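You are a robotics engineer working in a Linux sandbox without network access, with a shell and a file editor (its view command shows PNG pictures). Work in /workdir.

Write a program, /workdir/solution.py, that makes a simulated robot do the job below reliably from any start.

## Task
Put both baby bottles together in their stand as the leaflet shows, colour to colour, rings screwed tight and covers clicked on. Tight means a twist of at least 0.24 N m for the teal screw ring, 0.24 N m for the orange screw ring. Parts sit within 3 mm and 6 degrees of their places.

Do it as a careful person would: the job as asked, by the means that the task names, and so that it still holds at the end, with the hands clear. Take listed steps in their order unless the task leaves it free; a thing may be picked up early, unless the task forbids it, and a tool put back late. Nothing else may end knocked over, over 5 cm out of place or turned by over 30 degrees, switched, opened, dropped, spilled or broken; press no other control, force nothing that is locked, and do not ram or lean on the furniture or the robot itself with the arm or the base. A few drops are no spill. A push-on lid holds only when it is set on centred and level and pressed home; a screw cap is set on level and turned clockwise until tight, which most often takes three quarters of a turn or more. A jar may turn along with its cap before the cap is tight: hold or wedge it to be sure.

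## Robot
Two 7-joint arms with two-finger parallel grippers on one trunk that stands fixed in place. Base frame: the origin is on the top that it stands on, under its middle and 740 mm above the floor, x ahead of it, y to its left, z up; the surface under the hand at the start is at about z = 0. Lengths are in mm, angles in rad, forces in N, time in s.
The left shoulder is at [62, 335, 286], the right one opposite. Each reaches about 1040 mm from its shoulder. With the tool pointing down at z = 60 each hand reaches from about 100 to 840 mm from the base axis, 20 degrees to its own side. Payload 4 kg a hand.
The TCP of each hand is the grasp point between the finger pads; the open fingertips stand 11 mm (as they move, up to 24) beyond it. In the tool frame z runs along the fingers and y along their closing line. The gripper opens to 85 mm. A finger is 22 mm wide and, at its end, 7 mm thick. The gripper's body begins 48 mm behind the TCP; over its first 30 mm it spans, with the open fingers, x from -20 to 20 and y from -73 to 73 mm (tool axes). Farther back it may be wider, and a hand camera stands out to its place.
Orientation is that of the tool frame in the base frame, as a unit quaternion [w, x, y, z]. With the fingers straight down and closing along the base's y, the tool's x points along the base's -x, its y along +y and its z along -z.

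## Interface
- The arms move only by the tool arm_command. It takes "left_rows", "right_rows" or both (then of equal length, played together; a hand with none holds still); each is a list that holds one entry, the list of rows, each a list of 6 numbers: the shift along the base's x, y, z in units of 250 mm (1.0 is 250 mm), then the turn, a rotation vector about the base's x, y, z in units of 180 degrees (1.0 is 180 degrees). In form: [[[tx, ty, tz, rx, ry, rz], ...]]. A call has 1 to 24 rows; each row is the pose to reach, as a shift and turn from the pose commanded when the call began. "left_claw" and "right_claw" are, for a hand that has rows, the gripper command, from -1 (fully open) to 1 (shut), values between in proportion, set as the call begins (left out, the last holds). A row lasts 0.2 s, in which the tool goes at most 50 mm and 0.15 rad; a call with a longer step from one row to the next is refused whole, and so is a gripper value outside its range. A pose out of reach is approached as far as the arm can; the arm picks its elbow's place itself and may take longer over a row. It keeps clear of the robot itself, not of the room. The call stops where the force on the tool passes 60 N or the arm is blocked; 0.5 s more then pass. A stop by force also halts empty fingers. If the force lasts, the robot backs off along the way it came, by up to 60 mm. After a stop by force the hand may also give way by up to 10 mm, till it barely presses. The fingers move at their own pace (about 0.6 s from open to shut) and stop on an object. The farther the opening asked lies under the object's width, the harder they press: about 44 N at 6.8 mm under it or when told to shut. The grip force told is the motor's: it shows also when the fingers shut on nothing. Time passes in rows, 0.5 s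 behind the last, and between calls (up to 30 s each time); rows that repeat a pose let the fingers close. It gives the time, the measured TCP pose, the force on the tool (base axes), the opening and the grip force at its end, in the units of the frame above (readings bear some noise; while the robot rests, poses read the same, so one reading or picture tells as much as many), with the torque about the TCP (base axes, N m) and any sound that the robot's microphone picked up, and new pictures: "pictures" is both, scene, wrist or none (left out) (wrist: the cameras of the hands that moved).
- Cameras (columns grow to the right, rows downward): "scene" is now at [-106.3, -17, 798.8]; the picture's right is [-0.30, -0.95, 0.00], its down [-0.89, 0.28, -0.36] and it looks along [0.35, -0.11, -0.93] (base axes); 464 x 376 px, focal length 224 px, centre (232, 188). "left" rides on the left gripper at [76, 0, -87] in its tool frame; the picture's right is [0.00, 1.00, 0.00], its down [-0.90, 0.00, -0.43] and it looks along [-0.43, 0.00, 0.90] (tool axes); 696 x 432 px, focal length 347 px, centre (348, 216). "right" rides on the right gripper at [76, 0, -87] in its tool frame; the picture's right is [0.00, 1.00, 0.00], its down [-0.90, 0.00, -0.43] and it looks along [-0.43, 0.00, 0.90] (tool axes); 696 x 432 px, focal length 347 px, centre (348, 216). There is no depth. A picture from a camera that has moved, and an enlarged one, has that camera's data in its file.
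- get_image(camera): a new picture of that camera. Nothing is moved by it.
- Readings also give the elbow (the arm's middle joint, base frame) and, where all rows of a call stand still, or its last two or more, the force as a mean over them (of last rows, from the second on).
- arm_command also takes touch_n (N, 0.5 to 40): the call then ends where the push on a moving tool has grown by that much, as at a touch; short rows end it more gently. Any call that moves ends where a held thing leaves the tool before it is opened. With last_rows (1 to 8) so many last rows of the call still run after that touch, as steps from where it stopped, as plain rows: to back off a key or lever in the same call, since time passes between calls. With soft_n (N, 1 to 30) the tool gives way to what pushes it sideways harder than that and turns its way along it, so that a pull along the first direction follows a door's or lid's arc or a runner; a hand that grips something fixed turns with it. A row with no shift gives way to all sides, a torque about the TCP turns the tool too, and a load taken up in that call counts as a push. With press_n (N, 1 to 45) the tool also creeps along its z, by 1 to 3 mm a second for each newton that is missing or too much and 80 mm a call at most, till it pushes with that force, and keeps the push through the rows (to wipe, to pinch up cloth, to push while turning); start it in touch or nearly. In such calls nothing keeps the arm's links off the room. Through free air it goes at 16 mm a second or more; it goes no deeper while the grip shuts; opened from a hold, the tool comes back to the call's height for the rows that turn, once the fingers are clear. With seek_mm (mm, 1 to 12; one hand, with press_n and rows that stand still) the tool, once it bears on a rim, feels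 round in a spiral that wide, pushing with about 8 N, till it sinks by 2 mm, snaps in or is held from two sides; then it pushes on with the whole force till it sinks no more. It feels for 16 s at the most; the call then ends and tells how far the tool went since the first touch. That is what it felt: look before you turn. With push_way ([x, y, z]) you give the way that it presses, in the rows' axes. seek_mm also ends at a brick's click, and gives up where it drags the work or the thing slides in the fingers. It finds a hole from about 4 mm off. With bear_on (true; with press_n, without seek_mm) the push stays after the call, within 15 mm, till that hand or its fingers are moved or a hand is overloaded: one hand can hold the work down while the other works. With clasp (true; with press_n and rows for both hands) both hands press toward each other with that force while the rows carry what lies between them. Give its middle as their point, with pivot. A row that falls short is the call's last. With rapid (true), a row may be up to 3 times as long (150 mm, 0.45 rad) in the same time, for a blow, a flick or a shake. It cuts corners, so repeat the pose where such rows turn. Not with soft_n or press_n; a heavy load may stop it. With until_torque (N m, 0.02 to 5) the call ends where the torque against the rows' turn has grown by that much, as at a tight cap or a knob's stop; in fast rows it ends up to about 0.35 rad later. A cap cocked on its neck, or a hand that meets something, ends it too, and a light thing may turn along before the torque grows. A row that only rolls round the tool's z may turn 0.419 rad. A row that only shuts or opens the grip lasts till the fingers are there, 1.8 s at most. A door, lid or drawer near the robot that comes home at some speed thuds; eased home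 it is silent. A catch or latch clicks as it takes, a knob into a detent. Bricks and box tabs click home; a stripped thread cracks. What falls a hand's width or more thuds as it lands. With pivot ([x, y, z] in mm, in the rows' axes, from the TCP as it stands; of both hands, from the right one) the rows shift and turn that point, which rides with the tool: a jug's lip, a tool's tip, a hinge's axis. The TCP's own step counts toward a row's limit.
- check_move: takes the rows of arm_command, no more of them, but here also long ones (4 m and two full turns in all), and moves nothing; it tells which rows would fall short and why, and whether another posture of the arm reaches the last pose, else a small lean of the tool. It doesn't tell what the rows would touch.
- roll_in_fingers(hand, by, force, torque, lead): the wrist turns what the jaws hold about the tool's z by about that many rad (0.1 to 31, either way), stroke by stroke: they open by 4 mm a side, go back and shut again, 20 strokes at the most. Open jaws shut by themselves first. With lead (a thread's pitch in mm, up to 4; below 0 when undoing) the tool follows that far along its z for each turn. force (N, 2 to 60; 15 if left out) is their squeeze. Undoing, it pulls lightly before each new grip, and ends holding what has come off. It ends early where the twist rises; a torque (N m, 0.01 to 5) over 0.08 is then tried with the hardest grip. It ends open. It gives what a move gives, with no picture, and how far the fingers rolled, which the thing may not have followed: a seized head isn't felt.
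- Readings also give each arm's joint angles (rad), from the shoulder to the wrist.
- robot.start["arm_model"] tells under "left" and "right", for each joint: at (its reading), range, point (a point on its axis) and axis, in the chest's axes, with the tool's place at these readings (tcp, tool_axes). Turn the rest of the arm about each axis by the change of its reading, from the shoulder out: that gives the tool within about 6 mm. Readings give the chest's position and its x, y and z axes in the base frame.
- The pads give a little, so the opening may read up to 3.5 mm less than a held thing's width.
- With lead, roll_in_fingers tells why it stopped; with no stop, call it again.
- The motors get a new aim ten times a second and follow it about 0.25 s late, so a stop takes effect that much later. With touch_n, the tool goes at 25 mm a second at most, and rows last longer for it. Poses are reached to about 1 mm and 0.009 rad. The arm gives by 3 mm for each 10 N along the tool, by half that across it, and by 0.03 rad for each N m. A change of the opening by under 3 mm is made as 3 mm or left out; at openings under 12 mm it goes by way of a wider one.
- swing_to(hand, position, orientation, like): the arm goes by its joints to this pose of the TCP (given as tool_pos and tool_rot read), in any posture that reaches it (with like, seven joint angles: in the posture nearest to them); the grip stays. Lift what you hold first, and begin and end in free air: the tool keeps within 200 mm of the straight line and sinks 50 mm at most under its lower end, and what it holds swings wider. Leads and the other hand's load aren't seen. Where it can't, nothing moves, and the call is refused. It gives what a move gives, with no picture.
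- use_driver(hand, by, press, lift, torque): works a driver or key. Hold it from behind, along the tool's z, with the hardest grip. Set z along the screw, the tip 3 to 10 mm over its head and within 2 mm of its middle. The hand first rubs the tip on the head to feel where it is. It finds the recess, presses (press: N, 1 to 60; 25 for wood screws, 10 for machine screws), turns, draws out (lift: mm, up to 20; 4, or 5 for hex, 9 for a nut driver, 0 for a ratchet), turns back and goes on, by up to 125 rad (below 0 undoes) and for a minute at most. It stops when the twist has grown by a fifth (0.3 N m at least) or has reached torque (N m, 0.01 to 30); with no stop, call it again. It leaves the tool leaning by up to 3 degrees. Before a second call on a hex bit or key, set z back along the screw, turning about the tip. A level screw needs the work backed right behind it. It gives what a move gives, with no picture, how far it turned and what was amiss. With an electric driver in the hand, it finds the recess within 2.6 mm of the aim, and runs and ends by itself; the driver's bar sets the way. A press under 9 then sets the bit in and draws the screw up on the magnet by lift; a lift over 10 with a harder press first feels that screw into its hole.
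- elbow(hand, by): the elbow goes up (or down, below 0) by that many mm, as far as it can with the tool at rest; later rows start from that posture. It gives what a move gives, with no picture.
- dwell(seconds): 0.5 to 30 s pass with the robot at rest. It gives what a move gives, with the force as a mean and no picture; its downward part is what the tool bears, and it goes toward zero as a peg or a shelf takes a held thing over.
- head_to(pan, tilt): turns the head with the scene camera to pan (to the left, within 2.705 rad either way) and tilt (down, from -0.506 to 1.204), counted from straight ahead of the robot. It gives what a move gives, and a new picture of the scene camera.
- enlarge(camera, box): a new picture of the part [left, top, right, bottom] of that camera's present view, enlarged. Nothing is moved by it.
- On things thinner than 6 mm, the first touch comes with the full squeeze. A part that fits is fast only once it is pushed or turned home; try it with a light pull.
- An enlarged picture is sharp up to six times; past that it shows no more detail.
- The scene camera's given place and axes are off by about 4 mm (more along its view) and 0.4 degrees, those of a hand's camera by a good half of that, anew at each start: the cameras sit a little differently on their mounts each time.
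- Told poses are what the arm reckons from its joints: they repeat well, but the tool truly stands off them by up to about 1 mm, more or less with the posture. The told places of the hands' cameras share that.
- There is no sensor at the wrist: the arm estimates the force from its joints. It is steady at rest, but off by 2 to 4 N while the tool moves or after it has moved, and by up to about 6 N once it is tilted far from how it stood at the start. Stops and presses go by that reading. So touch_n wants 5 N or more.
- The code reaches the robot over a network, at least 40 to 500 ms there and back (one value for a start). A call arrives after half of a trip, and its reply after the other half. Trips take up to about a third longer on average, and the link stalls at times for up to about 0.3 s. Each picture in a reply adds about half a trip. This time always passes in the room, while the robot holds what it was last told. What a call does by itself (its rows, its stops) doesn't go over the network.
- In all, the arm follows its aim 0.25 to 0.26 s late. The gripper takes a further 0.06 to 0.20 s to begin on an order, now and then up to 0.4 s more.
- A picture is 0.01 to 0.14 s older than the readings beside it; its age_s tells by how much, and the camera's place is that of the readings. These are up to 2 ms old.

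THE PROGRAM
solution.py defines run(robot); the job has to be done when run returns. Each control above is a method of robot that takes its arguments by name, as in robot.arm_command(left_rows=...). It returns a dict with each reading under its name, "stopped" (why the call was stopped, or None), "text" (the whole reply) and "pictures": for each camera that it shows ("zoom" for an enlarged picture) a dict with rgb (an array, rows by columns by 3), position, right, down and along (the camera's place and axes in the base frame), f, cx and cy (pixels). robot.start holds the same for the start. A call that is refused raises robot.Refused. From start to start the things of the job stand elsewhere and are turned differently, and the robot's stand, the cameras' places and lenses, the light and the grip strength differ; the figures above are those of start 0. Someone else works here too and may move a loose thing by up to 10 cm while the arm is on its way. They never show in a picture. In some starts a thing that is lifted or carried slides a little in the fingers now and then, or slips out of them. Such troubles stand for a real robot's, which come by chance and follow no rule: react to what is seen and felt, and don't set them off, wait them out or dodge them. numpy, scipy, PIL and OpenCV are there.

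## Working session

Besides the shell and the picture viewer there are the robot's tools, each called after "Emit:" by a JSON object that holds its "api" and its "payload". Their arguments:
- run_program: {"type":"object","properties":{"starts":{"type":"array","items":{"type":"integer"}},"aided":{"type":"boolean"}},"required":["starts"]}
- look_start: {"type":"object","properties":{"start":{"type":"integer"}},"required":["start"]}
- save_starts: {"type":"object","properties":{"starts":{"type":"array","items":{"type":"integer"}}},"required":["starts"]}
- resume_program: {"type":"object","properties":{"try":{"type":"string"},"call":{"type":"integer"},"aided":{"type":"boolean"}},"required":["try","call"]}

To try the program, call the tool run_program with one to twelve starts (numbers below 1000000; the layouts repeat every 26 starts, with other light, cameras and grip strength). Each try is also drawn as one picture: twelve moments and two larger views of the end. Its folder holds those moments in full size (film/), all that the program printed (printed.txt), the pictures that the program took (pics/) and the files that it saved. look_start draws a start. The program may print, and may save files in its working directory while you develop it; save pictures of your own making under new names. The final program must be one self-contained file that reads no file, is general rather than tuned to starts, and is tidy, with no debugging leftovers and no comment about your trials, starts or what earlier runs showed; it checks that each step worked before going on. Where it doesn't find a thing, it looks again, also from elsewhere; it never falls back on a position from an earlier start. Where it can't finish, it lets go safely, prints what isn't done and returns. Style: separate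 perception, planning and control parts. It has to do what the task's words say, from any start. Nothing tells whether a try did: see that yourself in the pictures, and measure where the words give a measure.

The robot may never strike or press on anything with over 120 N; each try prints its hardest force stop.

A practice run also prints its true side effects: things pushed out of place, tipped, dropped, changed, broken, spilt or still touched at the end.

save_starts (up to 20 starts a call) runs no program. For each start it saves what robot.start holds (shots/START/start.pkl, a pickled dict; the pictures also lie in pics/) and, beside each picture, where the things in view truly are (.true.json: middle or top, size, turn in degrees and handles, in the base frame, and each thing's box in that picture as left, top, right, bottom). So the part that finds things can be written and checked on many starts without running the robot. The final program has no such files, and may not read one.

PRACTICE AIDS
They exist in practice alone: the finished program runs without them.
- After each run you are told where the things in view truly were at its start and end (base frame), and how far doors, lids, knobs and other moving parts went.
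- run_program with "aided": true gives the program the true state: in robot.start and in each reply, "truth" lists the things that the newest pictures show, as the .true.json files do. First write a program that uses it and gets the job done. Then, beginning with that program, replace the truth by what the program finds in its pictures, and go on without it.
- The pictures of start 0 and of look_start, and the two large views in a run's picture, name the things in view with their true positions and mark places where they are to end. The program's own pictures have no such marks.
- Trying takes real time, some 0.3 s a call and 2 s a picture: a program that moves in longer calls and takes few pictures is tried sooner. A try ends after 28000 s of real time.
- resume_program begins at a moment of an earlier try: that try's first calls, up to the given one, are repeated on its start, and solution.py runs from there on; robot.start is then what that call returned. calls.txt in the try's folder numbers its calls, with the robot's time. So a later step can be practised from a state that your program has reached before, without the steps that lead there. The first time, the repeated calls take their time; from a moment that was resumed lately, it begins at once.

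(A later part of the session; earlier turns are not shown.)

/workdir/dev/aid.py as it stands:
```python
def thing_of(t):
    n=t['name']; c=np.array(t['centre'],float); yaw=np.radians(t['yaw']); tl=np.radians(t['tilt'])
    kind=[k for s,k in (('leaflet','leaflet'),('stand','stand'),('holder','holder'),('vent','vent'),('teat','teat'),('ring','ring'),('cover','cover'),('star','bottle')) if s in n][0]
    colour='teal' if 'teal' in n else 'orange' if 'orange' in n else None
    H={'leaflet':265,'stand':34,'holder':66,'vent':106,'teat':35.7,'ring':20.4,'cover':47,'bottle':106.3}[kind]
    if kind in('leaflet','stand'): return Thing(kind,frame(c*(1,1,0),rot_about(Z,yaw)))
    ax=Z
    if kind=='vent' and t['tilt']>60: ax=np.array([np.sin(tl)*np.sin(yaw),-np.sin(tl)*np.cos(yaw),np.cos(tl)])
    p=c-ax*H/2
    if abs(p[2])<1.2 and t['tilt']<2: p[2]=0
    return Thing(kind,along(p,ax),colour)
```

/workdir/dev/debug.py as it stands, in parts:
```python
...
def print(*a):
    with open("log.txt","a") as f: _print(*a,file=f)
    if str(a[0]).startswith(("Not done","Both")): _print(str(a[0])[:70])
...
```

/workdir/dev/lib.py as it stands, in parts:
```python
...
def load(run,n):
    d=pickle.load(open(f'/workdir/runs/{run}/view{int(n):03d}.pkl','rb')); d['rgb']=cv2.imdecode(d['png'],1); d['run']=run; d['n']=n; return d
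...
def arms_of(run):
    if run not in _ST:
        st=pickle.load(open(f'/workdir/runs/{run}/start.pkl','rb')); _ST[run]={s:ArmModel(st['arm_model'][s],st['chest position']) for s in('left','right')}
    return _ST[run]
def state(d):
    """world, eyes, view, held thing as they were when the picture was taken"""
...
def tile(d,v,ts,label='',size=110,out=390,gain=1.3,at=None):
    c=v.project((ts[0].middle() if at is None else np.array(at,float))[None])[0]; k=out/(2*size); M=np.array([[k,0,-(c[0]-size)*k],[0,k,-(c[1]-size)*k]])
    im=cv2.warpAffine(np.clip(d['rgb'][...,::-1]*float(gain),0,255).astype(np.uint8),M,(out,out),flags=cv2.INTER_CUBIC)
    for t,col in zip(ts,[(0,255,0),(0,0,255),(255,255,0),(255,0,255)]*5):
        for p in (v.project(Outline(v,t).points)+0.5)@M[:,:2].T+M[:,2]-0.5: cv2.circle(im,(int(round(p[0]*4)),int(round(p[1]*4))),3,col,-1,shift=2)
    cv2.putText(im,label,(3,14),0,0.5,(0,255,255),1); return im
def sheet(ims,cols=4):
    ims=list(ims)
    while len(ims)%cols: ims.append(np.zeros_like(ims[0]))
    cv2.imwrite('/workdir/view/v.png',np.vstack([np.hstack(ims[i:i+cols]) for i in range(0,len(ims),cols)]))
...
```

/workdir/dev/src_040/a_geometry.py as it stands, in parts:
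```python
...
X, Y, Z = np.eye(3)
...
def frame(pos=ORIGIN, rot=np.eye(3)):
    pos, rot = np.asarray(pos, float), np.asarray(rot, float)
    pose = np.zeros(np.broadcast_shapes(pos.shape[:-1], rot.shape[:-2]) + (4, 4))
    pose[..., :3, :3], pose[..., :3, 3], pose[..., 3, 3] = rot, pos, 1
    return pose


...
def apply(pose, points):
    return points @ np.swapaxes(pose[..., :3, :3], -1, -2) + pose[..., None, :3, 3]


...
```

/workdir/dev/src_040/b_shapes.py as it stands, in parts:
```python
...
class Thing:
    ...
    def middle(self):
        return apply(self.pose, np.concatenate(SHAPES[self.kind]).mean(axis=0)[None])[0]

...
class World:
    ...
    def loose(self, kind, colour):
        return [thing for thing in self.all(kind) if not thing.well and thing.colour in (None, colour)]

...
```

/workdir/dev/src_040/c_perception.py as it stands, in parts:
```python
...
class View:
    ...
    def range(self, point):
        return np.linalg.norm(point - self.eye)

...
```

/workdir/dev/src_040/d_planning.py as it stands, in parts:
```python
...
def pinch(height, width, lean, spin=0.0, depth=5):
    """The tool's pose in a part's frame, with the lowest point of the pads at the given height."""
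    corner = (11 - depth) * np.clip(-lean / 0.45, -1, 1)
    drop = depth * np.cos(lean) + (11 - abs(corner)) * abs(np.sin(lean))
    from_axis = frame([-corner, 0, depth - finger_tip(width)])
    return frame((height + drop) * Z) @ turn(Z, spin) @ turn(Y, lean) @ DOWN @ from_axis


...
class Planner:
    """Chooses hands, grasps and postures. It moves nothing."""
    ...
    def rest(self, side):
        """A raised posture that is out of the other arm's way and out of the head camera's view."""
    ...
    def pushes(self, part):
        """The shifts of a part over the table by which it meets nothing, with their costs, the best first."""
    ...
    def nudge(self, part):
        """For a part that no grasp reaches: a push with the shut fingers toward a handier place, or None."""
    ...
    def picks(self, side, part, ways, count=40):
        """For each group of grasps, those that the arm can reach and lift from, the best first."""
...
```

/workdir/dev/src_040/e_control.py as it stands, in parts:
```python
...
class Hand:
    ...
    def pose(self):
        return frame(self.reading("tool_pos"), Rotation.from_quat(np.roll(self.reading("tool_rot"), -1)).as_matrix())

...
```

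```bash
cd /workdir/dev; export OMP_NUM_THREADS=1; cat > t_tmp.py <<'E'
from lib import *
run='039_start242'; ims=[]
for n in (61,62,63,67,68,69,73,74,75):
    d=load(run,n); t=[x for x in d['truth'] if x['name']=='vent tube']
    print(n,d['tool'][:3,3].round(),d['tool'][:3,2].round(2),d['tool'][:3,1].round(2),d['width'],[{k:v for k,v in x.items() if k not in('name','box','size')} for x in t][-1:])
    im=cv2.resize(d['rgb'][...,::-1],(464,288)); cv2.putText(im,str(n),(3,16),0,0.6,(0,255,255),2); ims.append(im)
sheet(ims,3)
d=load(run,67); w,e,v,h=state(d); A=arms_of(run)
Q=dict(d['Q']); P=Planner(A,w,lambda k:Q[k])
for s in Q: Q[s]=P.rest(s)
part=w.loose('vent','orange')[0]; print(part.middle(),P.pushes(part))
g=P.nudge(part); print(g.side,g.shove,(part.pose@g.tool).round(2))
E
python t_tmp.py
```

```text
61 [930. 103.  74.] [ 0.76 -0.2  -0.62] [-0.26 -0.97 -0.  ] 0.0 [{'centre': [491.0, 111.0, 75.0], 'yaw': 152.0, 'tilt': 0, 'foot_top_z': [22.0, 128.0]}]
62 [957.  97.  52.] [ 0.76 -0.2  -0.62] [-0.26 -0.97  0.  ] 0.0 [{'centre': [491.0, 111.0, 75.0], 'yaw': 152.0, 'tilt': 0, 'foot_top_z': [22.0, 128.0]}]
63 [903.  56.  75.] [ 0.76 -0.2  -0.62] [-0.26 -0.96 -0.  ] 0.0 [{'centre': [491.0, 111.0, 75.0], 'yaw': 152.0, 'tilt': 0, 'foot_top_z': [22.0, 128.0]}]
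67 [ 880. -104.   74.] [ 0.75  0.2  -0.63] [ 0.26 -0.97 -0.  ] 0.0 [{'centre': [491.0, 111.0, 75.0], 'yaw': 152.0, 'tilt': 0, 'foot_top_z': [22.0, 128.0]}]
68 [906. -97.  53.] [ 0.76  0.2  -0.62] [ 0.25 -0.97  0.  ] 0.0 [{'centre': [491.0, 111.0, 75.0], 'yaw': 152.0, 'tilt': 0, 'foot_top_z': [22.0, 128.0]}]
69 [880. -49.  75.] [ 0.76  0.2  -0.62] [ 0.25 -0.97 -0.  ] 0.0 [{'centre': [491.0, 111.0, 75.0], 'yaw': 152.0, 'tilt': 0, 'foot_top_z': [22.0, 128.0]}]
73 [879. -86.  74.] [ 0.78  0.   -0.62] [-0. -1. -0.] 0.0 [{'centre': [491.0, 111.0, 75.0], 'yaw': 152.0, 'tilt': 0, 'foot_top_z': [22.0, 128.0]}]
74 [905. -87.  53.] [ 0.78  0.   -0.62] [-0. -1. -0.] 0.0 [{'centre': [491.0, 111.0, 75.0], 'yaw': 152.0, 'tilt': 0, 'foot_top_z': [22.0, 128.0]}]
75 [878. -32.  74.] [ 0.78 -0.   -0.62] [ 0. -1.  0.] 0.0 [{'centre': [491.0, 111.0, 75.0], 'yaw': 152.0, 'tilt': 0, 'foot_top_z': [22.0, 128.0]}]
[944.04  11.14  17.11] [(np.float64(21.34507605531611), array([ -0., -45.,   0.])), (np.float64(21.48212900493552), array([-22.5 ,  38.97,   0.  ])), (np.float64(21.59210753135222), array([-22.5 , -38.97,   0.  ])), (np.float64(21.70276182732567), array([ 0., 45.,  0.])), (np.float64(21.755603110158145), array([22.5 , 38.97,  0.  ])), (np.float64(21.985573805971477), array([ 22.5 , -38.97,   0.  ])), (np.float64(22.37772087141518), array([-38.97,  22.5 ,   0.  ])), (np.float64(22.964725777352104), array([-38.97, -22.5 ,   0.  ])), (np.float64(23.594676168724593), array([38.97, 22.5 ,  0.  ])), (np.float64(23.756094494590464), array([ 38.97, -22.5 ,   0.  ])), (np.float64(23.796472254908103), array([45.,  0.,  0.]))]
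right [ 0. 55.  0.] [[  0.6    0.26   0.76 933.26]
 [  0.16  -0.97   0.2  -89.11]
 [  0.78  -0.    -0.62  30.66]
 [  0.     0.     0.     1.  ]]
```

View /workdir/view/v.png

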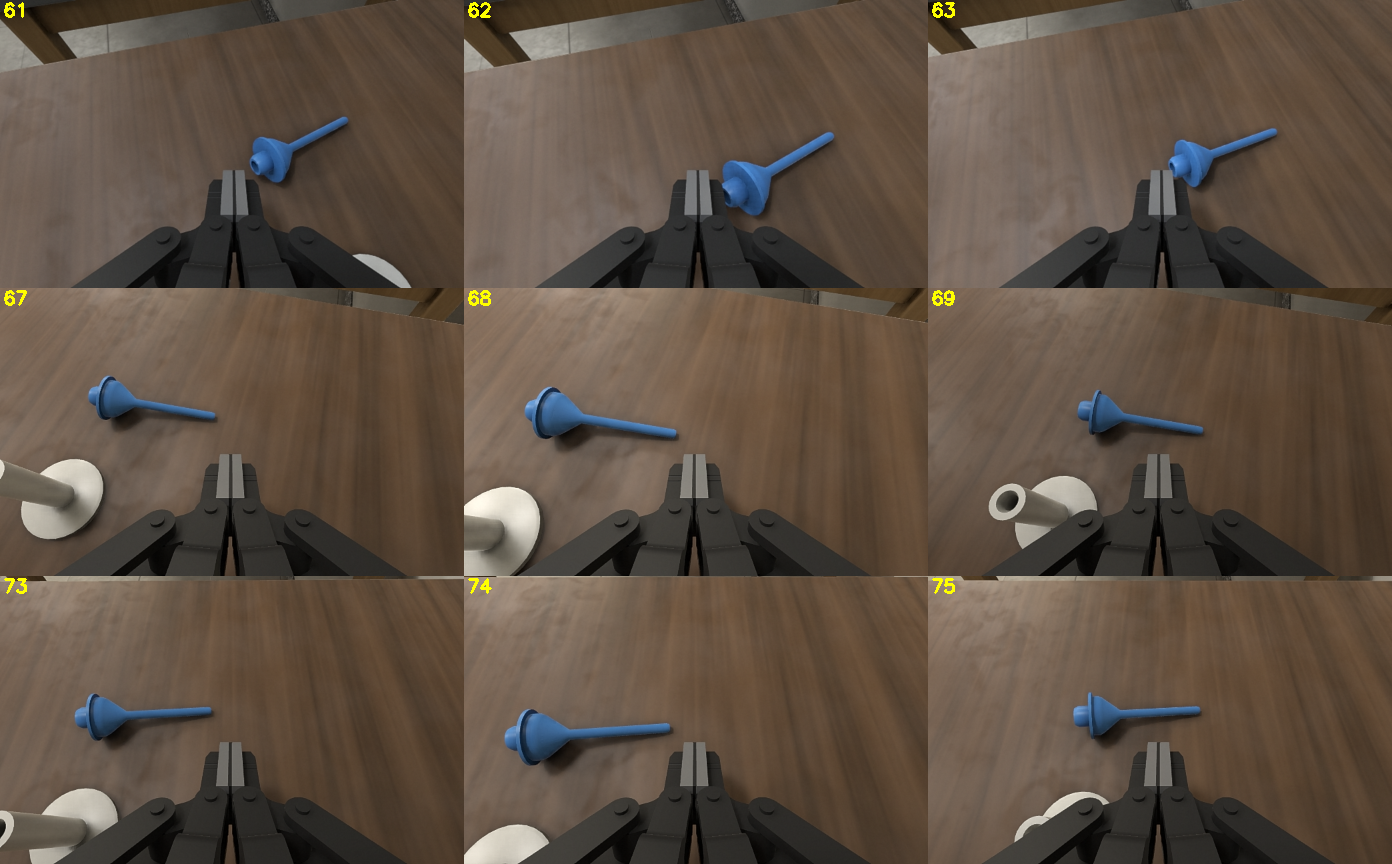

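```bash
cd /workdir/dev; export OMP_NUM_THREADS=1; sed -n 170,219p ../src/b_shapes.py; cat > t_far4.py <<'E'
from lib import *
run='039_start242'
for n in (60,67):
  for holder in (1,0):
    d=load(run,n); w,e,v,h=state(d); A=arms_of(run)
    Q=dict(d['Q']); P=Planner(A,w,lambda k:Q[k])
    for s in Q: Q[s]=P.rest(s)
    part=w.loose('vent','orange')[0]
    if not holder: w.things=[t for t in w.things if t.kind!='holder' or t.pose[0,3]<500]
    def ways():
        skews, heading = np.linspace(-1.4, 1.4, 29), np.arctan2(part.pose[1, 2], part.pose[0, 2])
        for at in (20,30,40,50):
          tube = np.linalg.inv(part.pose) @ frame(apply(part.pose, at * Z[None])[0] * (1, 1, 0))
          for op in (48,66,84):
            for lean in (0.7,0.8,0.9,1.0,1.12,1.25):
              for spin in (0,np.pi):
                tools = tube @ [pinch(2, 7, lean, heading + spin + skew) for skew in skews]
                yield (at,op,lean, round(spin)), tools, np.linalg.inv(tools[len(skews) // 2]), 1 + lean + 4 * np.abs(skews), op, 2
    print('view',n,'holder',holder)
    for s in A: print(s,[(g[0].key[2],sorted({round(-1.4+0.1*int(x.key[3]),1) for x in g})) for g in P.picks(s,part,list(ways()))])
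E
python t_far4.py
```

```text
            thing.pose = moved(thing.pose, shift * (1, 1, 0))

    def follow_stacks(self):
        """Keeps the stand under its two bottles."""
        if all(map(self.mounted, COLOURS)):
            teal, orange = (self.mounted(colour)[0].pose[:3, 3] * (1, 1, 0) for colour in COLOURS)
            self.all("stand")[0].pose = frame((teal + orange) / 2, rot_about(Z, np.arctan2(*(orange - teal)[1::-1])))

    def seat(self, kind, well):
        """The pose at which a part is set on."""
        stack = self.mounted(well)
        x, y, _ = stack[0].pose[:3, 3] if stack else self.well_place(well)
        return frame([x, y, FITTINGS[kind].seat])


# The robot's shapes


def finger_tip(width):
    """How far the fingertips stand beyond the TCP."""
    return 24.3 - 57.15 * (1 - np.sqrt(1 - (width / 114.3 - 0.1) ** 2))


def gripper_pieces(width):
    """The hand in the tool frame, as groups of balls (x, y, z, radius)."""
    tip, half = finger_tip(width), width / 2
    crank = 0.58 - np.arcsin((half - 5.7) / 57.15)
    pivot = np.array([half + 7.5, tip - 44.5])
    heel, knuckle = pivot + (18, -6.5), np.array([30.6 + 31.7 * np.cos(crank), -83.5 + 31.7 * np.sin(crank)])
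    bars = (heel, knuckle, (0, 0.5, 1)), (pivot, np.array([13.2, -77.5]), (0, 0.4))
    pad = [(x, half + r, tip - z, r) for x in (-7, 7) for z, r in ((4, 3.6), (13, 4), (23, 5), (33, 6))]
    links = [(x, *(a + t * (b - a)), 9) for x in (-6, 6) for a, b, steps in bars for t in steps]
    body = [(0, 16, -68, 20), (0, -16, -68, 20), (0, 0, -105, 39), (0, 0, -140, 40), (0, 0, -195, 46), (0, 0, -250, 48),
            (-42, 0, -90, 16), (-42, 0, -114, 16), (81, 0, -99, 25), (60, 20, -146, 29), (60, -20, -146, 29)]
    mirror = np.array([1, -1, 1, 1])
    return [np.array(pad), pad * mirror, np.array(links), links * mirror, np.array(body, float)]


def finger_pieces(width):
    """Convex pieces in the tool frame that cover the fingers."""
    tip, half = finger_tip(width), width / 2
    pads = [box((-11, 11), (side * half, side * (half + 6.5)), (tip - 37.5, tip)) for side in (1, -1)]
    backs = [box((-8, 8), (side * (half + 6.5), side * (half + 13)), (tip - 45, tip - 9)) for side in (1, -1)]
    links = [balls[:, None, :3] + 13 * DIRECTIONS[::3] for balls in gripper_pieces(width)[2:4]]
    return pads + backs + [link.reshape(-1, 3) for link in links]


MAST_PIECES = sleeve([(0, 0, 0), (10, 0, 100), (-85, 0, 440)], [55, 60, 28])


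view 60 holder 1
left [((50, 84, 0.9, 0), [0.8, 0.9])]
right [((20, 48, 1.0, 3), [-1.4, -1.3]), ((20, 66, 1.0, 3), [-1.4, -1.3]), ((20, 84, 1.0, 3), [-1.4, -1.3]), ((30, 48, 1.0, 3), [-1.4, -1.3]), ((30, 66, 1.0, 3), [-1.3]), ((30, 84, 1.0, 3), [-1.3]), ((40, 48, 1.0, 3), [-1.3])]
view 60 holder 0
left [((40, 84, 1.12, 0), [0.6]), ((50, 84, 0.9, 0), [0.8, 0.9]), ((50, 84, 1.0, 0), [0.6, 0.7, 0.8]), ((50, 84, 1.12, 0), [0.6, 0.7, 0.8])]
right [((20, 48, 1.0, 3), [-1.4, -1.3]), ((20, 66, 1.0, 3), [-1.4, -1.3]), ((20, 84, 1.0, 3), [-1.4, -1.3]), ((30, 48, 1.0, 3), [-1.4, -1.3]), ((30, 48, 1.12, 0), [1.4]), ((30, 66, 1.0, 3), [-1.4, -1.3]), ((30, 84, 1.0, 3), [-1.4, -1.3]), ((40, 48, 1.0, 3), [-1.3]), ((40, 48, 1.12, 0), [1.4]), ((40, 84, 1.0, 3), [-1.3])]
view 67 holder 1
left [((20, 48, 0.9, 0), [1.1])]
right [((20, 48, 0.7, 3), [-1.4]), ((20, 48, 0.8, 3), [-1.4, -1.3, -1.2, -1.1]), ((20, 48, 0.9, 3), [-1.4, -1.3]), ((20, 48, 1.0, 3), [-1.4]), ((20, 66, 0.7, 3), [-1.4]), ((20, 66, 0.8, 3), [-1.4, -1.3, -1.2, -1.1]), ((20, 66, 0.9, 3), [-1.4, -1.3]), ((20, 66, 1.0, 3), [-1.4]), ((20, 84, 0.7, 3), [-1.4]), ((20, 84, 0.8, 3), [-1.4, -1.3, -1.2, -1.1]), ((20, 84, 0.9, 3), [-1.4, -1.3]), ((20, 84, 1.0, 3), [-1.4]), ((30, 48, 0.8, 3), [-1.4, -1.3, -1.2, -1.1]), ((30, 48, 0.9, 3), [-1.4, -1.3]), ((30, 48, 1.0, 3), [-1.4]), ((30, 48, 1.12, 3), [-1.4]), ((30, 66, 0.8, 3), [-1.4, -1.3, -1.2, -1.1]), ((30, 66, 0.9, 3), [-1.4, -1.3]), ((30, 66, 1.0, 3), [-1.4]), ((30, 66, 1.12, 3), [-1.4]), ((30, 84, 0.8, 3), [-1.3, -1.2, -1.1]), ((30, 84, 0.9, 3), [-1.4, -1.3]), ((30, 84, 1.0, 3), [-1.4]), ((30, 84, 1.12, 3), [-1.4]), ((40, 48, 0.8, 3), [-1.4, -1.2, -1.1]), ((40, 48, 0.9, 3), [-1.3, -1.2]), ((40, 48, 1.0, 3), [-1.3]), ((40, 66, 0.8, 3), [-1.1]), ((40, 84, 0.8, 3), [-1.2, -1.1]), ((40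, 84, 0.9, 3), [-1.2]), ((40, 84, 1.0, 3), [-1.3]), ((50, 84, 0.8, 3), [-1.1])]
view 67 holder 0
left [((20, 48, 0.9, 0), [1.1]), ((30, 48, 1.12, 0), [1.4]), ((40, 48, 1.12, 0), [1.4]), ((40, 84, 0.9, 0), [0.7]), ((40, 84, 1.0, 0), [0.6]), ((40, 84, 1.12, 0), [0.6]), ((50, 84, 0.8, 0), [0.9]), ((50, 84, 0.9, 0), [0.7, 0.8, 0.9]), ((50, 84, 1.0, 0), [0.6, 0.7, 0.8]), ((50, 84, 1.12, 0), [0.6, 0.7, 0.8])]
right [((20, 48, 0.7, 3), [-1.4]), ((20, 48, 0.8, 3), [-1.4, -1.3, -1.2, -1.1]), ((20, 48, 0.9, 3), [-1.4, -1.3]), ((20, 48, 1.0, 3), [-1.4]), ((20, 66, 0.7, 3), [-1.4]), ((20, 66, 0.8, 3), [-1.4, -1.3, -1.2, -1.1]), ((20, 66, 0.9, 3), [-1.4, -1.3]), ((20, 66, 1.0, 3), [-1.4]), ((20, 84, 0.7, 3), [-1.4]), ((20, 84, 0.8, 3), [-1.4, -1.3, -1.2, -1.1]), ((20, 84, 0.9, 3), [-1.4, -1.3]), ((20, 84, 1.0, 3), [-1.4]), ((30, 48, 0.8, 3), [-1.4, -1.3, -1.2, -1.1]), ((30, 48, 0.9, 3), [-1.4, -1.3]), ((30, 48, 1.0, 3), [-1.4]), ((30, 48, 1.12, 0), [1.4]), ((30, 48, 1.12, 3), [-1.4]), ((30, 66, 0.8, 3), [-1.4, -1.3, -1.2, -1.1]), ((30, 66, 0.9, 3), [-1.4, -1.3]), ((30, 66, 1.0, 3), [-1.4]), ((30, 66, 1.12, 3), [-1.4]), ((30, 84, 0.8, 3), [-1.3, -1.2, -1.1]), ((30, 84, 0.9, 3), [-1.4, -1.3]), ((30, 84, 1.0, 3), [-1.4]), ((30, 84, 1.12, 3), [-1.4]), ((40, 48, 0.8, 3), [-1.4, -1.2, -1.1]), ((40, 48, 0.9, 3), [-1.4, -1.3, -1.2]), ((40, 48, 1.0, 3), [-1.3]), ((40, 48, 1.12, 0), [1.4]), ((40, 66, 0.8, 3), [-1.1]), ((40, 84, 0.8, 3), [-1.2, -1.1]), ((40, 84, 0.9, 3), [-1.2]), ((40, 84, 1.0, 3), [-1.3]), ((50, 84, 0.8, 3), [-1.3, -1.1]), ((50, 84, 0.9, 3), [-1.3])]
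```

```bash
cd /workdir/dev; export OMP_NUM_THREADS=1; grep -v "cand " ../runs/039_start239/log.txt | sed 's/np.float64//g' | cut -c1-200 | sed -n 12,42p; cat > t_tmp.py <<'E'
from lib import *
run='039_start239'; ims=[]
for n in range(15,27):
    d=load(run,n)
    if 'tool' not in d: continue
    print(n,d['where'],d['tool'][:3,3].round(),d['tool'][:3,2].round(2),round(d['width']),[ (x['centre'],x['yaw'],x['tilt']) for x in d['truth'] if 'star bottle' in x['name']])
    im=cv2.resize(d['rgb'][...,::-1],(348,216)); cv2.putText(im,str(n),(3,16),0,0.6,(0,255,255),2); ims.append(im)
sheet(ims,4)
E
python t_tmp.py
```

```text
     v9 take:l@73 | vent,1.0,0.34,0.3 | teal bottle,0.78,1.0,0.4
INJECT drop teal bottle at [ 129. -174.  227.] tilt 0.2 [85]
     v10 take:l@81 | held teal bottle,False,0.66,0.68,0.71,0.4,1.4
89 s: the teal bottle slipped out of the left hand
     v11 look_at:l@93 | holder,1.0,0.33,2.4 | vent,0.98,0.92,23.0 | seated? teal bottle,0,0
     v12 look_at:r@109 | teal ring,1.0,1.0,3.4 | holder,0.95,1.0,2.6 | vent,0.99,1.0,0.4 | teal cover,0.88,0.94,8.5 | seated? teal bottle,0,0
     v13 look_at:r@116 | teal ring,1.0,1.0,3.9 | holder,0.98,1.0,0.7 | vent,0.99,1.0,1.0 | teal cover,0.98,0.54,1.4 | seated? teal bottle,0,0 | [0.8  0.55 0.46 0.45] | flat/propped,0.84,1.57,0.85,1.57
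     v14 take:l@148 | teal bottle,0.73,1.0,5.9
  [150] take off teal bottle True True
     v15 take:l@150 | teal bottle,0.88,1.0,24.5
     v16 look_at:r@163 | vent,1.0,0.25,1.1 | seated? teal bottle,0,0
     v17 look_at:r@169 | teal ring,1.0,1.0,1.9 | holder,0.95,0.95,1.3 | vent,1.0,1.0,1.4 | teal cover,0.99,0.78,1.9 | stand,0.75,0.78,4.0 | seated? teal bottle,0.41,0.61
     v18 look_at:r@179 | teal ring,1.0,0.6,1.1 | holder,0.97,1.0,0.5 | vent,1.0,1.0,1.0 | teal cover,0.96,0.68,0.9 | seated? teal bottle,0,0 | [0.83 0.68 0.52 0.43] | flat/propped,0.84,1.57,0.84,1.57 
     v19 take:l@202 | teal bottle,0.67,1.0,22.7
  [204] take off teal bottle True True
     v20 take:l@204 | teal bottle,0.77,0.96,28.7
     v21 look_at:l@209 | holder,1.0,0.47,0.4 | vent,1.0,0.47,0.4 | seated? teal bottle,0,0
     v22 look_at:r@227 | teal ring,1.0,1.0,1.9 | holder,0.96,0.89,1.1 | vent,1.0,1.0,0.8 | teal cover,0.99,0.76,1.1 | ends,-0.65 | stand,0.74,0.88,3.1 | seated? teal bottle,0.23,0.86
     v23 look_at:r@234 | teal ring,1.0,1.0,1.0 | holder,0.99,0.8,0.3 | vent,0.99,1.0,0.9 | teal cover,0.99,1.0,0.6 | seated? teal bottle,0,0 | [0.83 0.65 0.53 0.42] | examine teal bottle,array[  92.,-
     v24 take:l@249 | teal bottle,0.76,1.0,5.8
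  [250] take off teal bottle True True
     v25 take:l@250 | teal bottle,0.89,1.0,24.3
     v26 look_at:r@263 | vent,1.0,1.0,0.3 | teal cover,0.9,0.68,0.2 | stand,0.89,0.22,3.6 | seated? teal bottle,0,0
     v27 look_at:l@273 | holder,0.87,0.75,1.2 | vent,1.0,0.41,1.0 | seated? teal bottle,0,0
     v28 look_at:r@283 | teal ring,1.0,0.92,1.0 | holder,0.99,0.75,0.2 | vent,0.99,1.0,0.9 | teal cover,0.99,1.0,0.4 | seated? teal bottle,0,0 | [0.84 0.53 0.49 0.43] | examine teal bottle,array[  94.
     v29 take:l@299 | teal bottle,0.77,1.0,5.0
  [300] take off teal bottle True True
     v30 take:l@300 | teal bottle,0.89,1.0,25.9
     v31 look_at:r@312 | vent,1.0,1.0,0.1 | teal cover,0.89,0.69,0.2 | stand,0.88,0.22,3.3 | seated? teal bottle,0,0
     v32 look_at:l@323 | holder,0.88,0.76,1.1 | vent,1.0,0.42,1.1 | seated? teal bottle,0,0
     v33 look_at:r@334 | teal ring,1.0,0.92,1.3 | holder,0.99,0.75,0.7 | vent,0.99,1.0,1.2 | teal cover,0.99,1.0,0.7 | seated? teal bottle,0,0 | [0.84 0.52 0.49 0.43] | examine teal bottle,array[  87.
15 take [  89. -211.   71.] [-0.32 -0.26 -0.91] 70 [([74.0, -222.0, 27.0], 132.0, 90), ([675.0, -5.0, 53.0], 174.0, 0)]
16 look_at [  86. -214.  250.] [ 0.  0. -1.] 85 [([74.0, -222.0, 27.0], 132.0, 90), ([675.0, -5.0, 53.0], 174.0, 0)]
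17 look_at [ -18. -185.  225.] [ 0.42 -0.11 -0.9 ] 85 [([74.0, -222.0, 27.0], 132.0, 90), ([675.0, -5.0, 53.0], 174.0, 0)]
18 look_at [ 224. -352.  156.] [-0.56  0.55 -0.62] 85 [([74.0, -222.0, 27.0], 132.0, 90), ([675.0, -5.0, 53.0], 174.0, 0)]
19 take [ 100. -197.  102.] [-0.3  -0.29 -0.91] 70 [([74.0, -222.0, 27.0], 132.0, 90), ([675.0, -5.0, 53.0], 174.0, 0)]
20 take [ 110. -194.   71.] [-0.3  -0.28 -0.91] 70 [([74.0, -222.0, 27.0], 132.0, 90), ([675.0, -5.0, 53.0], 174.0, 0)]
21 look_at [ 108. -193.  250.] [-0. -0. -1.] 70 [([74.0, -222.0, 27.0], 132.0, 90), ([675.0, -5.0, 53.0], 174.0, 0)]
22 look_at [   3. -165.  225.] [ 0.42 -0.11 -0.9 ] 85 [([74.0, -222.0, 27.0], 132.0, 90), ([675.0, -5.0, 53.0], 174.0, 0)]
23 look_at [ 206. -362.  156.] [-0.39  0.68 -0.62] 85 [([74.0, -222.0, 27.0], 132.0, 90), ([675.0, -5.0, 53.0], 174.0, 0)]
24 take [ 100. -197.  102.] [-0.31 -0.29 -0.91] 70 [([74.0, -222.0, 27.0], 132.0, 90), ([675.0, -5.0, 53.0], 174.0, 0)]
25 take [  90. -211.   71.] [-0.31 -0.27 -0.91] 70 [([74.0, -222.0, 27.0], 132.0, 90), ([675.0, -5.0, 53.0], 174.0, 0)]
26 look_at [  86. -214.  250.] [ 0.  0. -1.] 85 [([74.0, -222.0, 27.0], 132.0, 90), ([675.0, -5.0, 53.0], 174.0, 0)]
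```

View /workdir/view/v.png

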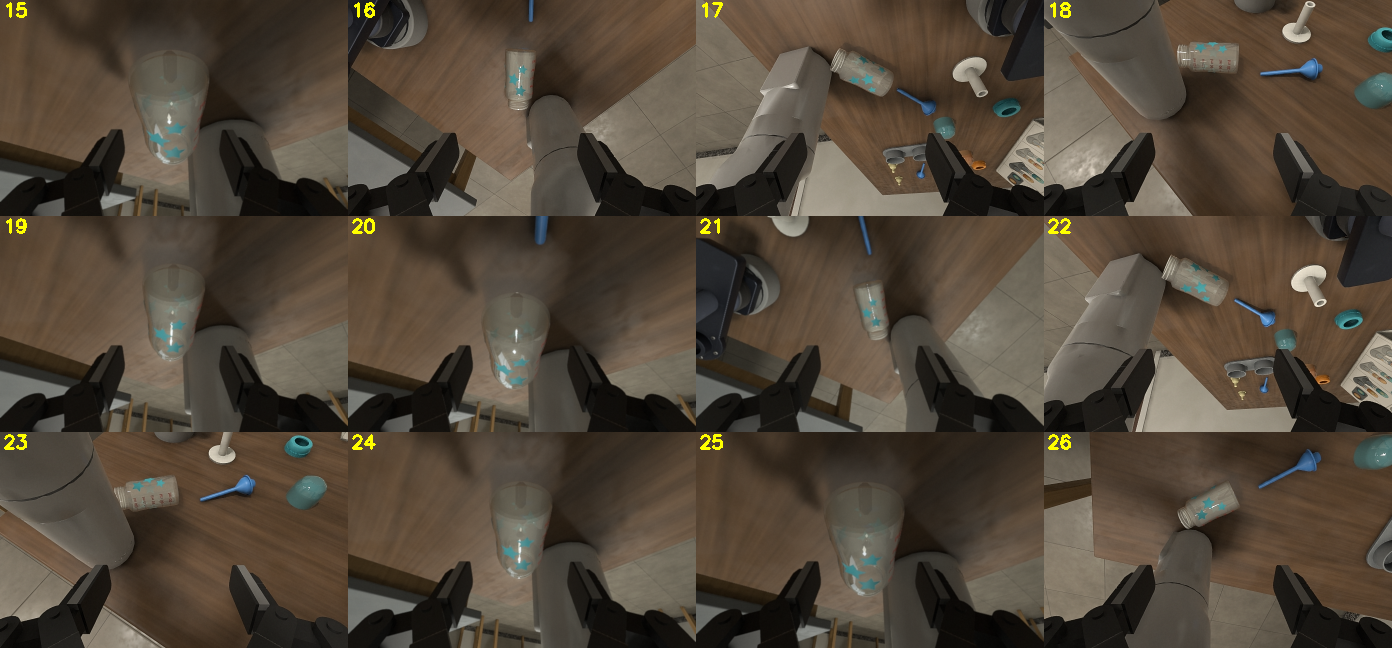

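```bash
cd /workdir/dev; export OMP_NUM_THREADS=1; cat > t_tmp.py <<'E'
from lib import *
run='039_start239'; ims=[]
for n in (14,15,16,19,20,21,24,25,26,29,30,31):
    d=load(run,n); w,e,v,h=state(d)
    b=[t for t in w.things+w.lost if t.kind=='bottle' and t.colour=='teal'][0]
    print(n,d['where'],apply(b.pose,53*Z[None])[0].round(),b.pose[:3,2].round(2))
    if n in (14,15,19,20): ims.append(tile(d,v,[b],str(n),size=170))
sheet(ims,4)
E
python t_tmp.py; sed -n 330,676p ../src/c_perception.py
```

```text
14 take [  72. -223.   27.] [-0.73 -0.68  0.  ]
15 take [  71. -225.   27.] [-0.76 -0.65  0.  ]
16 look_at [  90. -210.   27.] [-0.75 -0.66  0.  ]
19 take [  73. -223.   27.] [-0.72 -0.69  0.  ]
20 take [  91. -210.   27.] [-0.72 -0.69  0.  ]
21 look_at [ 112. -189.   27.] [-0.73 -0.69  0.  ]
24 take [  73. -223.   27.] [-0.73 -0.68  0.  ]
25 take [  72. -226.   27.] [-0.76 -0.65  0.  ]
26 look_at [  90. -210.   27.] [-0.75 -0.67  0.  ]
29 take [  73. -224.   27.] [-0.74 -0.67  0.  ]
30 take [  71. -226.   27.] [-0.76 -0.65  0.  ]
31 look_at [  91. -209.   27.] [-0.75 -0.67  0.  ]

    def spots(self, thing):
        """The places where the thing's colour stands out most from what is round it, at the height of its middle."""
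        size = extent(thing.kind)[:2].min()
        heights = relief(likeness(self.contrast, thing), self.open, size / self.STEP)
        peaks = (heights > 0.13) & (heights == ndimage.maximum_filter(heights, int(size / self.STEP)))
        points = self.points[peaks][np.argsort(-heights[peaks])[:10]]
        return points + (self.view.eye - points) * thing.middle()[2] / self.view.eye[2]


def unlikeness(seen, usual):
    spread = 0.02 + 0.3 * np.linalg.norm(usual[1:])
    return np.linalg.norm((seen - usual) / (0.45, spread, spread), axis=-1)


def likeness(seen, thing):
    """About 1 where a contrast to the table top is that of a thing."""
    return np.clip(seen @ tint(thing), -1.5, 1.5) * (unlikeness(seen, contrast(thing)) < 4)


def relief(image, mask, size):
    """How far patches of about a size stand out from what is round them."""
    def smoothed(spread):
        sums, weights = (cv2.GaussianBlur((values * mask).astype(np.float32), (0, 0), spread) for values in (image, 1))
        return sums / (weights + 0.05)
    return (smoothed(0.3 * size) - smoothed(size)) * mask


def star_colour(inside):
    """The colour of a bottle's stars, from the colours within its outline; None if they do not tell."""
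    _, teal, orange = np.median(inside, axis=0) - np.percentile(inside, 1, axis=0)
    return "teal" if teal > max(0.13, 1.2 * orange) else "orange" if orange > max(0.24, 2.8 * teal) else None


def reversed_ends(view, stand):
    """Whether the stand's plate plainly shows its fuller corners at what is thought to be its rounder end."""
    corners = view.project(apply(stand.pose, box((-81, 81), (-33, 33), (3,))))
    sight = (view.shows(corners) & (view.read(view.covered(stand.pieces()[1:], 1), corners) == 0)).reshape(2, 2)
    chroma = contrast(stand) * (0, 1, 1)
    plate = (view.read(view.colour, corners) @ chroma / (chroma @ chroma)).reshape(2, 2)
    if sight.any(axis=1).all(): SEEN.append(('ends', round(plate[1, sight[1]].mean() - plate[0, sight[0]].mean(), 2)))
    return sight.any(axis=1).all() and plate[1, sight[1]].mean() - plate[0, sight[0]].mean() > 0.4


def identify(views, thing, spot, tilt):
    """The best match at a spot of a thing that lies at a tilt."""
    count = 24 if thing.kind == "stand" or 0 < tilt < 3 else 1
    poses = [resting(thing.kind, turn(Z, heading) @ turn(Y, tilt)) for heading in np.arange(count) * 2 * np.pi / count]
    poses = [moved(pose, (spot - Thing(thing.kind, pose).middle()) * (1, 1, 0)) for pose in poses]
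    return locate(views, replace(thing, pose=poses[0]), poses, max(20, 0.3 * extent(thing.kind).max()), ON_TABLE)


def discover(view, table, known, wanted):
    """Things of the wanted kinds that a view shows lying as usual on the table, the surest first. Some may overlap."""
    top, found = TableMap(view, table, known), []
    sorts = [(thing.kind, thing.colour if thing.kind != "bottle" else None) for thing in wanted]
    for kind, colour in dict.fromkeys(sorts):
        for spot in top.spots(model(kind, colour)):
            clear = view.without(known, spot)
            match = identify([clear], Thing(kind, None, colour), spot, RESTS[kind][0])
            thing = Thing(kind, match.pose, colour)
            inside = view.colour[(view.covered(thing.pieces()) & clear.free) > 0]
            if match.holds() and len(inside):
                off_colour = unlikeness(np.median(inside, axis=0) - top.wood, contrast(thing))
                thing.colour = star_colour(inside) if kind == "bottle" else colour
                starred = kind == "bottle" and thing.colour is not None
                merit = match.worth() - 0.2 * max(0, off_colour - 0.8) + 0.1 * starred
                LOG.append((thing, match, True, off_colour, merit))
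                if merit > 0.58:
                    found.append((merit, thing))
    return [thing for _, thing in sorted(found, key=lambda pair: -pair[0])]


def hints(views, thing, centre):
    """The places round a point at which several views show a thing's colour, the plainest first."""
    grid = plane_grid(centre, 200, 8) + np.arange(10, 150, 8)[:, None, None, None] * Z
    votes = []
    for view in views:
        pixels = view.project(grid)
        sight = view.shows(pixels)
        wood = np.median(view.read(view.colour, pixels[0])[sight[0]], axis=0) if sight[0].any() else ORIGIN
        shade = likeness(view.colour - wood, thing)
        size = extent(thing.kind)[0] * view.f / view.range(centre)
        votes.append(np.where(sight, np.sqrt(view.read(relief(shade, view.free, size), pixels).clip(0)), 0.15))
    votes = np.prod(votes, axis=0)**(1 / len(views))
    peaks = (votes > 0.27) & (votes == ndimage.maximum_filter(votes, 7))
    SEEN.append(np.sort(votes[peaks])[::-1][:4].round(2))
    return grid[peaks][np.argsort(-votes[peaks])]


def any_pose(views, thing, spot):
    """The best match of a thing near a spot, whichever way it is turned and whatever bears it."""
    def matches(poses, count, step):
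        heights = np.arange(-count, count + 1)[:, None, None, None] * step
        shifts = plane_grid(ORIGIN, (count + 0.5) * step, step) + heights * Z
        return [match for pose in poses for match in scan(views, replace(thing, pose=pose), shifts)
                if lowest(thing.kind, match.pose) > -1.5 * step]

    inward, step = frame(-Thing(thing.kind, np.eye(4)).middle()), max(5, extent(thing.kind).max() / 12)
    poses = leaders(matches([along(spot, axis) @ inward for axis in DIRECTIONS], 4, step), 16)
    for share in (0.7, 0.45, 0.25):
        tips = [np.linalg.inv(inward) @ turn(axis, 0.36 * share) @ inward for axis in circle(1, 0, count=6)]
        tipped = [pose @ tip for pose in poses for tip in tips + [np.eye(4)]]
        poses = leaders(matches(tipped, 2, share * step), int(16 * share))
    return best_fit(views, thing, poses, ANY_WAY)


def recognise(views, thing, spot, others):
    """The best match of a thing near a spot. It is taken to lie on the table unless it plainly leans on something."""
    def possible(match, solid):
        return match if overlap(replace(thing, pose=match.pose), solid) < 8 else Match(match.pose, 0, 0)

    flat = max((possible(identify(views, thing, spot, tilt), others) for tilt in RESTS[thing.kind]), key=Match.worth)
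    if flat.worth() > 0.92:
        return flat
    propped = possible(any_pose(views, thing, spot), [other for other in others if other.kind != "stand"])
    SEEN.append(('flat/propped', round(flat.worth(), 2), round(tilt_of(flat.pose), 2), round(propped.worth(), 2), round(tilt_of(propped.pose), 2)))
    borne = overlap(replace(thing, pose=propped.pose), others) > -10
    return propped if propped.worth() > flat.worth() + (0.08 if borne else 0.25) else flat


def has_colour(views, thing, table):
    """Whether what the views show within a thing's outline has its colour."""
    insides = [(view, view.colour[(view.covered(thing.pieces()) & view.free) > 0]) for view in views]
    insides = [(view, inside) for view, inside in insides if len(inside) > 30]
    if thing.kind == "bottle":
        return {star_colour(inside) for _, inside in insides} - {None} == {thing.colour}
    return any(unlikeness(np.median(inside, axis=0) - TableMap(view, table, ()).wood, contrast(thing)) < 1.3
               for view, inside in insides)


def weigh(view, thing, match, doubt):
    """Weighs a match against a thing's known place and its doubt. Gives the new pose and the new doubt.

    A view tells less the farther and the flatter it looks; a place far from the known one is taken as it is."""
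    ray, shift = thing.middle() - view.eye, (replace(thing, pose=match.pose).middle() - thing.middle())[:2]
    spread = 0.006 * np.linalg.norm(ray) / min(1, match.shown + 0.3)
    noise = spread**2 * (np.eye(2) + np.outer(ray[:2], ray[:2]) / (ray[2]**2 + 100))
    trust = np.linalg.inv(doubt + noise)
    if shift @ trust @ shift > 16:
        return match.pose, noise
    gain = doubt @ trust
    pose = moved(match.pose, np.r_[gain @ shift - shift, 0]) if np.trace(gain) > 0.3 else thing.pose
    return pose, gain @ noise + 0.5 * np.eye(2)


class Eyes:
    """Keeps the world in line with the pictures."""

    def __init__(self, world):
        self.world = world
        self.corrections = {"left": ORIGIN, "right": ORIGIN}  # of the hand cameras' places, in the tool frame

    def hand_view(self, picture, robot, side, tool, width):
        view = View(picture, robot, tool[:3, :3] @ self.corrections[side])
        view.held = [apply(tool, piece) for piece in finger_pieces(width)]
        return view

    def calibrate(self, side, thing, views, tools):
        """Corrects a hand camera's place so that a thing, seen as the wrist rolls, stands still and on the table."""
        matches = [locate([self.onto(view, thing)], thing, [thing.pose], 12, UPRIGHT) for view in views]
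        seen = np.concatenate([match.pose[:3, 3] for match in matches])
        terms = np.concatenate([np.c_[np.eye(3)[:, :2], -tool[:3, :3]] for tool in tools])
        solution = np.linalg.lstsq(terms, seen, rcond=None)[0]
        plain = all(match.score > 0.7 and match.shown > 0.6 for match in matches)
        good = plain and np.all(np.abs(terms @ solution - seen).reshape(-1, 3) < (1.5, 1.5, 3))
        DEBUG('calibrate', side, thing, solution.round(2), (terms @ solution - seen).round(2), [(round(m.score, 2), round(m.shown, 2)) for m in matches])
        if good:
            self.corrections[side] = self.corrections[side] + solution[2:]
        return good

    def room(self, view):
        """Finds the table and the leaflet. The table stands in a corner: behind the leaflet and on its right."""
        votes = wood_votes(view)
        table = find_table(view, votes)
        leaflet = find_leaflet(view, votes, table)
        for _ in range(2):
            table.pose = fit([view.without([leaflet])], table, (30, 30, 0.1, 0.001, 0.001, 0.03)).pose
        self.world.things = [leaflet] + [thing for thing in self.world.things if thing.kind != "leaflet"]
        self.world.table, facing = table, leaflet.pose[:3, 0] + leaflet.pose[:3, 1]
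        self.world.edges = [(normal, table.pose[:3, 3] @ normal + length / 2, normal @ facing > 0)
                            for axis, length in zip(table.pose[:3, :2].T, TABLE) for normal in (axis, -axis)]

    def onto(self, view, thing):
        """A view less all that hides a thing or can be taken for it."""
        others = [other for other in self.world.things if other is not thing
                  and not (thing.well and other.well == thing.well and other.kind in ("bottle", "vent"))]
        alike = [piece for other in others for piece in other.pieces()
                 if (thing.kind, other.kind, other.colour) == ("cover", "ring", thing.colour)
                 or (thing.well and (thing.kind, other.kind) == ("bottle", "leaflet"))]
        return view.without(others, thing.middle(), alike)

    def refit(self, view, thing):
        """Seeks a thing where it is thought to be, and close by if the view does not plainly show it there."""
        if view.range(thing.middle()) > 2 * view.f or not view.frames(thing):
            return Match(thing.pose, 0, 0)
        spins_freely = thing.kind != "stand" and abs(thing.pose[2, 2]) > 0.99
        view, slack = self.onto(view, thing), LEVEL if thing.well or spins_freely else ON_TABLE
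        match = fit([view], thing, slack)
        if match.shown > 0.2 and match.score < 0.9:
            other = locate([view], thing, [thing.pose], 12 if thing.well else 20, slack)
            match = other if other.holds() and other.score > match.score + (0.15 if thing.well else 0) else match
        if thing.kind == "stand" and match.holds() and not any(other.well for other in self.world.things):
            match.pose = match.pose @ turn(Z, np.pi * reversed_ends(view, replace(thing, pose=match.pose)))
        SEEN.append((str(thing), thing.well, round(match.score, 2), round(match.shown, 2), round(distance(match.pose, thing.pose), 1)))
        return match

    def note(self, view, thing, match):
        pose, thing.doubt = weigh(view, thing, match, thing.doubt)
        self.world.move(thing, pose)

    def review(self, view):
        """Measures the things on the table anew and seeks the lost ones. Gives those that the view shows."""
        seen = []
        for thing in [thing for thing in self.world.things if thing.kind in RESTS and not thing.well]:
            match = self.refit(view, thing)
            if match.holds():
                self.note(view, thing, match)
                seen.append(thing)
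            elif match.fails() and not (thing.kind == "stand" and any(map(Match.holds, self.tops(view).values()))):
                self.world.lose(thing)
        if any(thing.well for thing in self.world.lost):
            self.retrieve_loaded(view, next(thing for thing in self.world.lost if thing.kind == "stand"))
        while self.world.lost and (found := self.retrieve(view)):
            seen += found
        for well in COLOURS if self.world.all("stand") and self.world.upset else ():
            self.retrieve_seated(view, well)
        return seen

    def tops(self, view):
        """The matches of what is uppermost in each well."""
        return {well: self.refit(view, self.world.mounted(well)[-1]) for well in COLOURS if self.world.mounted(well)}

    def retrieve_loaded(self, view, stand):
        """Takes a lost stand back into the world if the view shows it with its load, which hides much of it."""
        world, last = self.world, stand.pose
        spots = TableMap(view, world.table, world.things).spots(stand)[:3]
        for pose in [last] + [identify([view.without(world.things, spot)], stand, spot, 0).pose for spot in spots]:
            world.regain(stand, pose)
            if sum(map(Match.holds, [self.refit(view, stand), *self.tops(view).values()])) > 1:
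                return
            world.move(stand, last)
            world.lose(stand)

    def retrieve_seated(self, view, well):
        """Takes a lost part back into the world if the view shows it set on a well's bottle."""
        stack = self.world.mounted(well)
        for thing in self.world.missing():
            if (thing.kind,) == ORDER[len(stack):len(stack) + 1] and thing.colour in (None, well):
                seat = self.world.seat(thing.kind, well)
                part = replace(thing, pose=seat, well=well)
                poses = [seat] + [frame([*seat[:2, 3], RING_TIGHT])] * (thing.kind == "ring")
                match = locate([self.onto(view, part)], part, poses, 5, LEVEL)
                SEEN.append(('seated? ' + str(part), round(match.score, 2), round(match.shown, 2)))
                if match.score > 0.7 and match.shown > 0.5 and view.range(part.middle()) < view.f:
                    self.world.regain(thing, frame([*seat[:2, 3], match.pose[2, 3]]))
                    thing.well = well
                    return

    def examine(self, views, part, place):
        """Takes a lost part back into the world if several views of a place show it, whichever way it lies.

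        Otherwise gives the spot that is most worth another look, if there is one."""
        things, sought = self.world.things, model(part.kind, part.colour)
        alike = [piece for thing in things for piece in thing.pieces()
                 if thing.kind in ("leaflet", "bottle") or likeness(contrast(thing), sought) > 0.3]
        spots = hints([view.without(blanks=alike) for view in views], sought, place * (1, 1, 0))[:2]
        for spot in spots:
            clear = [view.without(things, spot) for view in views if view.frames(Thing(part.kind, frame(spot)))]
            match = recognise(clear, part, spot, things) if len(clear) > 1 else Match(part.pose, 0, 0)
            SEEN.append(('examine ' + str(part), spot.round(), round(match.score, 2), round(match.shown, 2), round(tilt_of(match.pose), 2)))
            plain = match.shown > 0.45 and match.score > 0.6
            if plain and has_colour(clear, replace(part, pose=match.pose), self.world.table):
                self.world.regain(part, match.pose)
                part.doubt = 2.0**2 * np.eye(2)
                return None
        return spots[0] if len(spots) else None

    def retrieve(self, view):
        """Takes lost things that the view shows back into the world. One view does not tell how a tipped part lies."""
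        world, found, taken = self.world, [], view.covered([])
        wanted = [thing for thing in world.lost if not thing.well and not (world.upset and thing.kind in ORDER)]
        for new in discover(view, world.table, world.things, wanted):
            mask = view.covered(new.pieces())
            alike = [thing for thing in wanted
                     if thing not in found and thing.kind == new.kind and new.colour in (None, thing.colour)]
            if len({thing.colour for thing in alike}) == 1 and (mask & taken).sum() < 0.1 * mask.sum():
                found.append(min(alike, key=lambda thing: distance(thing.pose, new.pose)))
                world.regain(found[-1], new.pose)
                taken |= mask
        return found

    def on_stand(self, view, well):
        """Measures anew where a well and what it holds stand. Gives False if the view shows that something is gone."""
        world, stand = self.world, self.world.all("stand")[0]
        base = self.refit(view, stand)
        if base.holds():
            self.note(view, stand, base)
        tops = self.tops(view)
        for colour, match in tops.items():
            bottle, top = world.mounted(colour)[0], world.mounted(colour)[-1]
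            if match.holds():
                pose, bottle.doubt = weigh(view, top, match, bottle.doubt)
                world.shift_stack(colour, (pose - top.pose)[:3, 3])
                world.follow_stacks()
        if not tops.get(well, base).fails():
            return True
        if base.fails() or not any(match.holds() for match in (base, *tops.values())):
            world.lose(stand)
        elif world.mounted(well)[-1].kind == "bottle":
            return True
        else:
            world.lose(world.mounted(well)[-1])
        self.review(view)
        return False

    def in_hand(self, view, part, tool, width):
        """Measures a held part, which may have slid in the fingers. Gives False if the view shows that it is not there.

        A slide along the line of sight changes the picture little, so it has to show more plainly than one across.
        In a level view a part may not stand out from the room."""
        narrowed = min(1, (width + 0.5) / FITTINGS[part.kind].width) if part.kind in SOFT else 1
        squeeze = tool @ np.diag([1, narrowed, 1, 1]) @ np.linalg.inv(tool)
        held, clear = replace(part, pose=squeeze @ part.pose), [self.onto(view, part)]
        still = fit(clear, held, (2, 1, 0.02, 0.001, 0.001, 0.001), tool)
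        slid = locate(clear, held, [held.pose], 12, (5, 1, 5, 0.001, 0.001, 0.001), tool)
        ray = unit(held.middle() - view.eye)
        margin = 0.1 + 0.2 * (unit((slid.pose - still.pose)[:3, 3]) @ ray)**2
        match = slid if slid.score > still.score + margin * (distance(still.pose, held.pose) < 2) else still
        SEEN.append(('held ' + str(part), match is slid, round(still.score, 2), round(slid.score, 2), round(match.shown, 2), round(distance(still.pose, held.pose), 1), round(distance(slid.pose, still.pose), 1)))
        if match.holds():
            part.pose = match.pose @ np.linalg.inv(held.pose) @ part.pose
        view.held += part.pieces()
        return match.score > 0.4 or match.shown < 0.5 or ray[2] > -0.4

    def set_on(self, view, part):
        """Looks how a mounted part sits, and notes it if it is askew. Gives False if it is not there."""
        clear = [self.onto(view, part)]
        right = fit(clear, part, LEVEL)
        SEEN.append(('set ' + str(part), round(right.score, 2), round(right.shown, 2), (right.pose - part.pose)[:3, 3].round(1).tolist()))
        if not right.fails() or part.kind in SUNK:
            return not right.fails()
        other = locate(clear, part, [moved(part.pose, rise * Z) for rise in (-5, 0, 7)], 8, ASKEW)
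        SEEN.append(('other', round(other.score, 2), (other.pose - part.pose)[:3, 3].round(1).tolist(), round(tilt_of(other.pose), 2)))
        if other.holds():
            part.pose = other.pose
        return other.holds()
```

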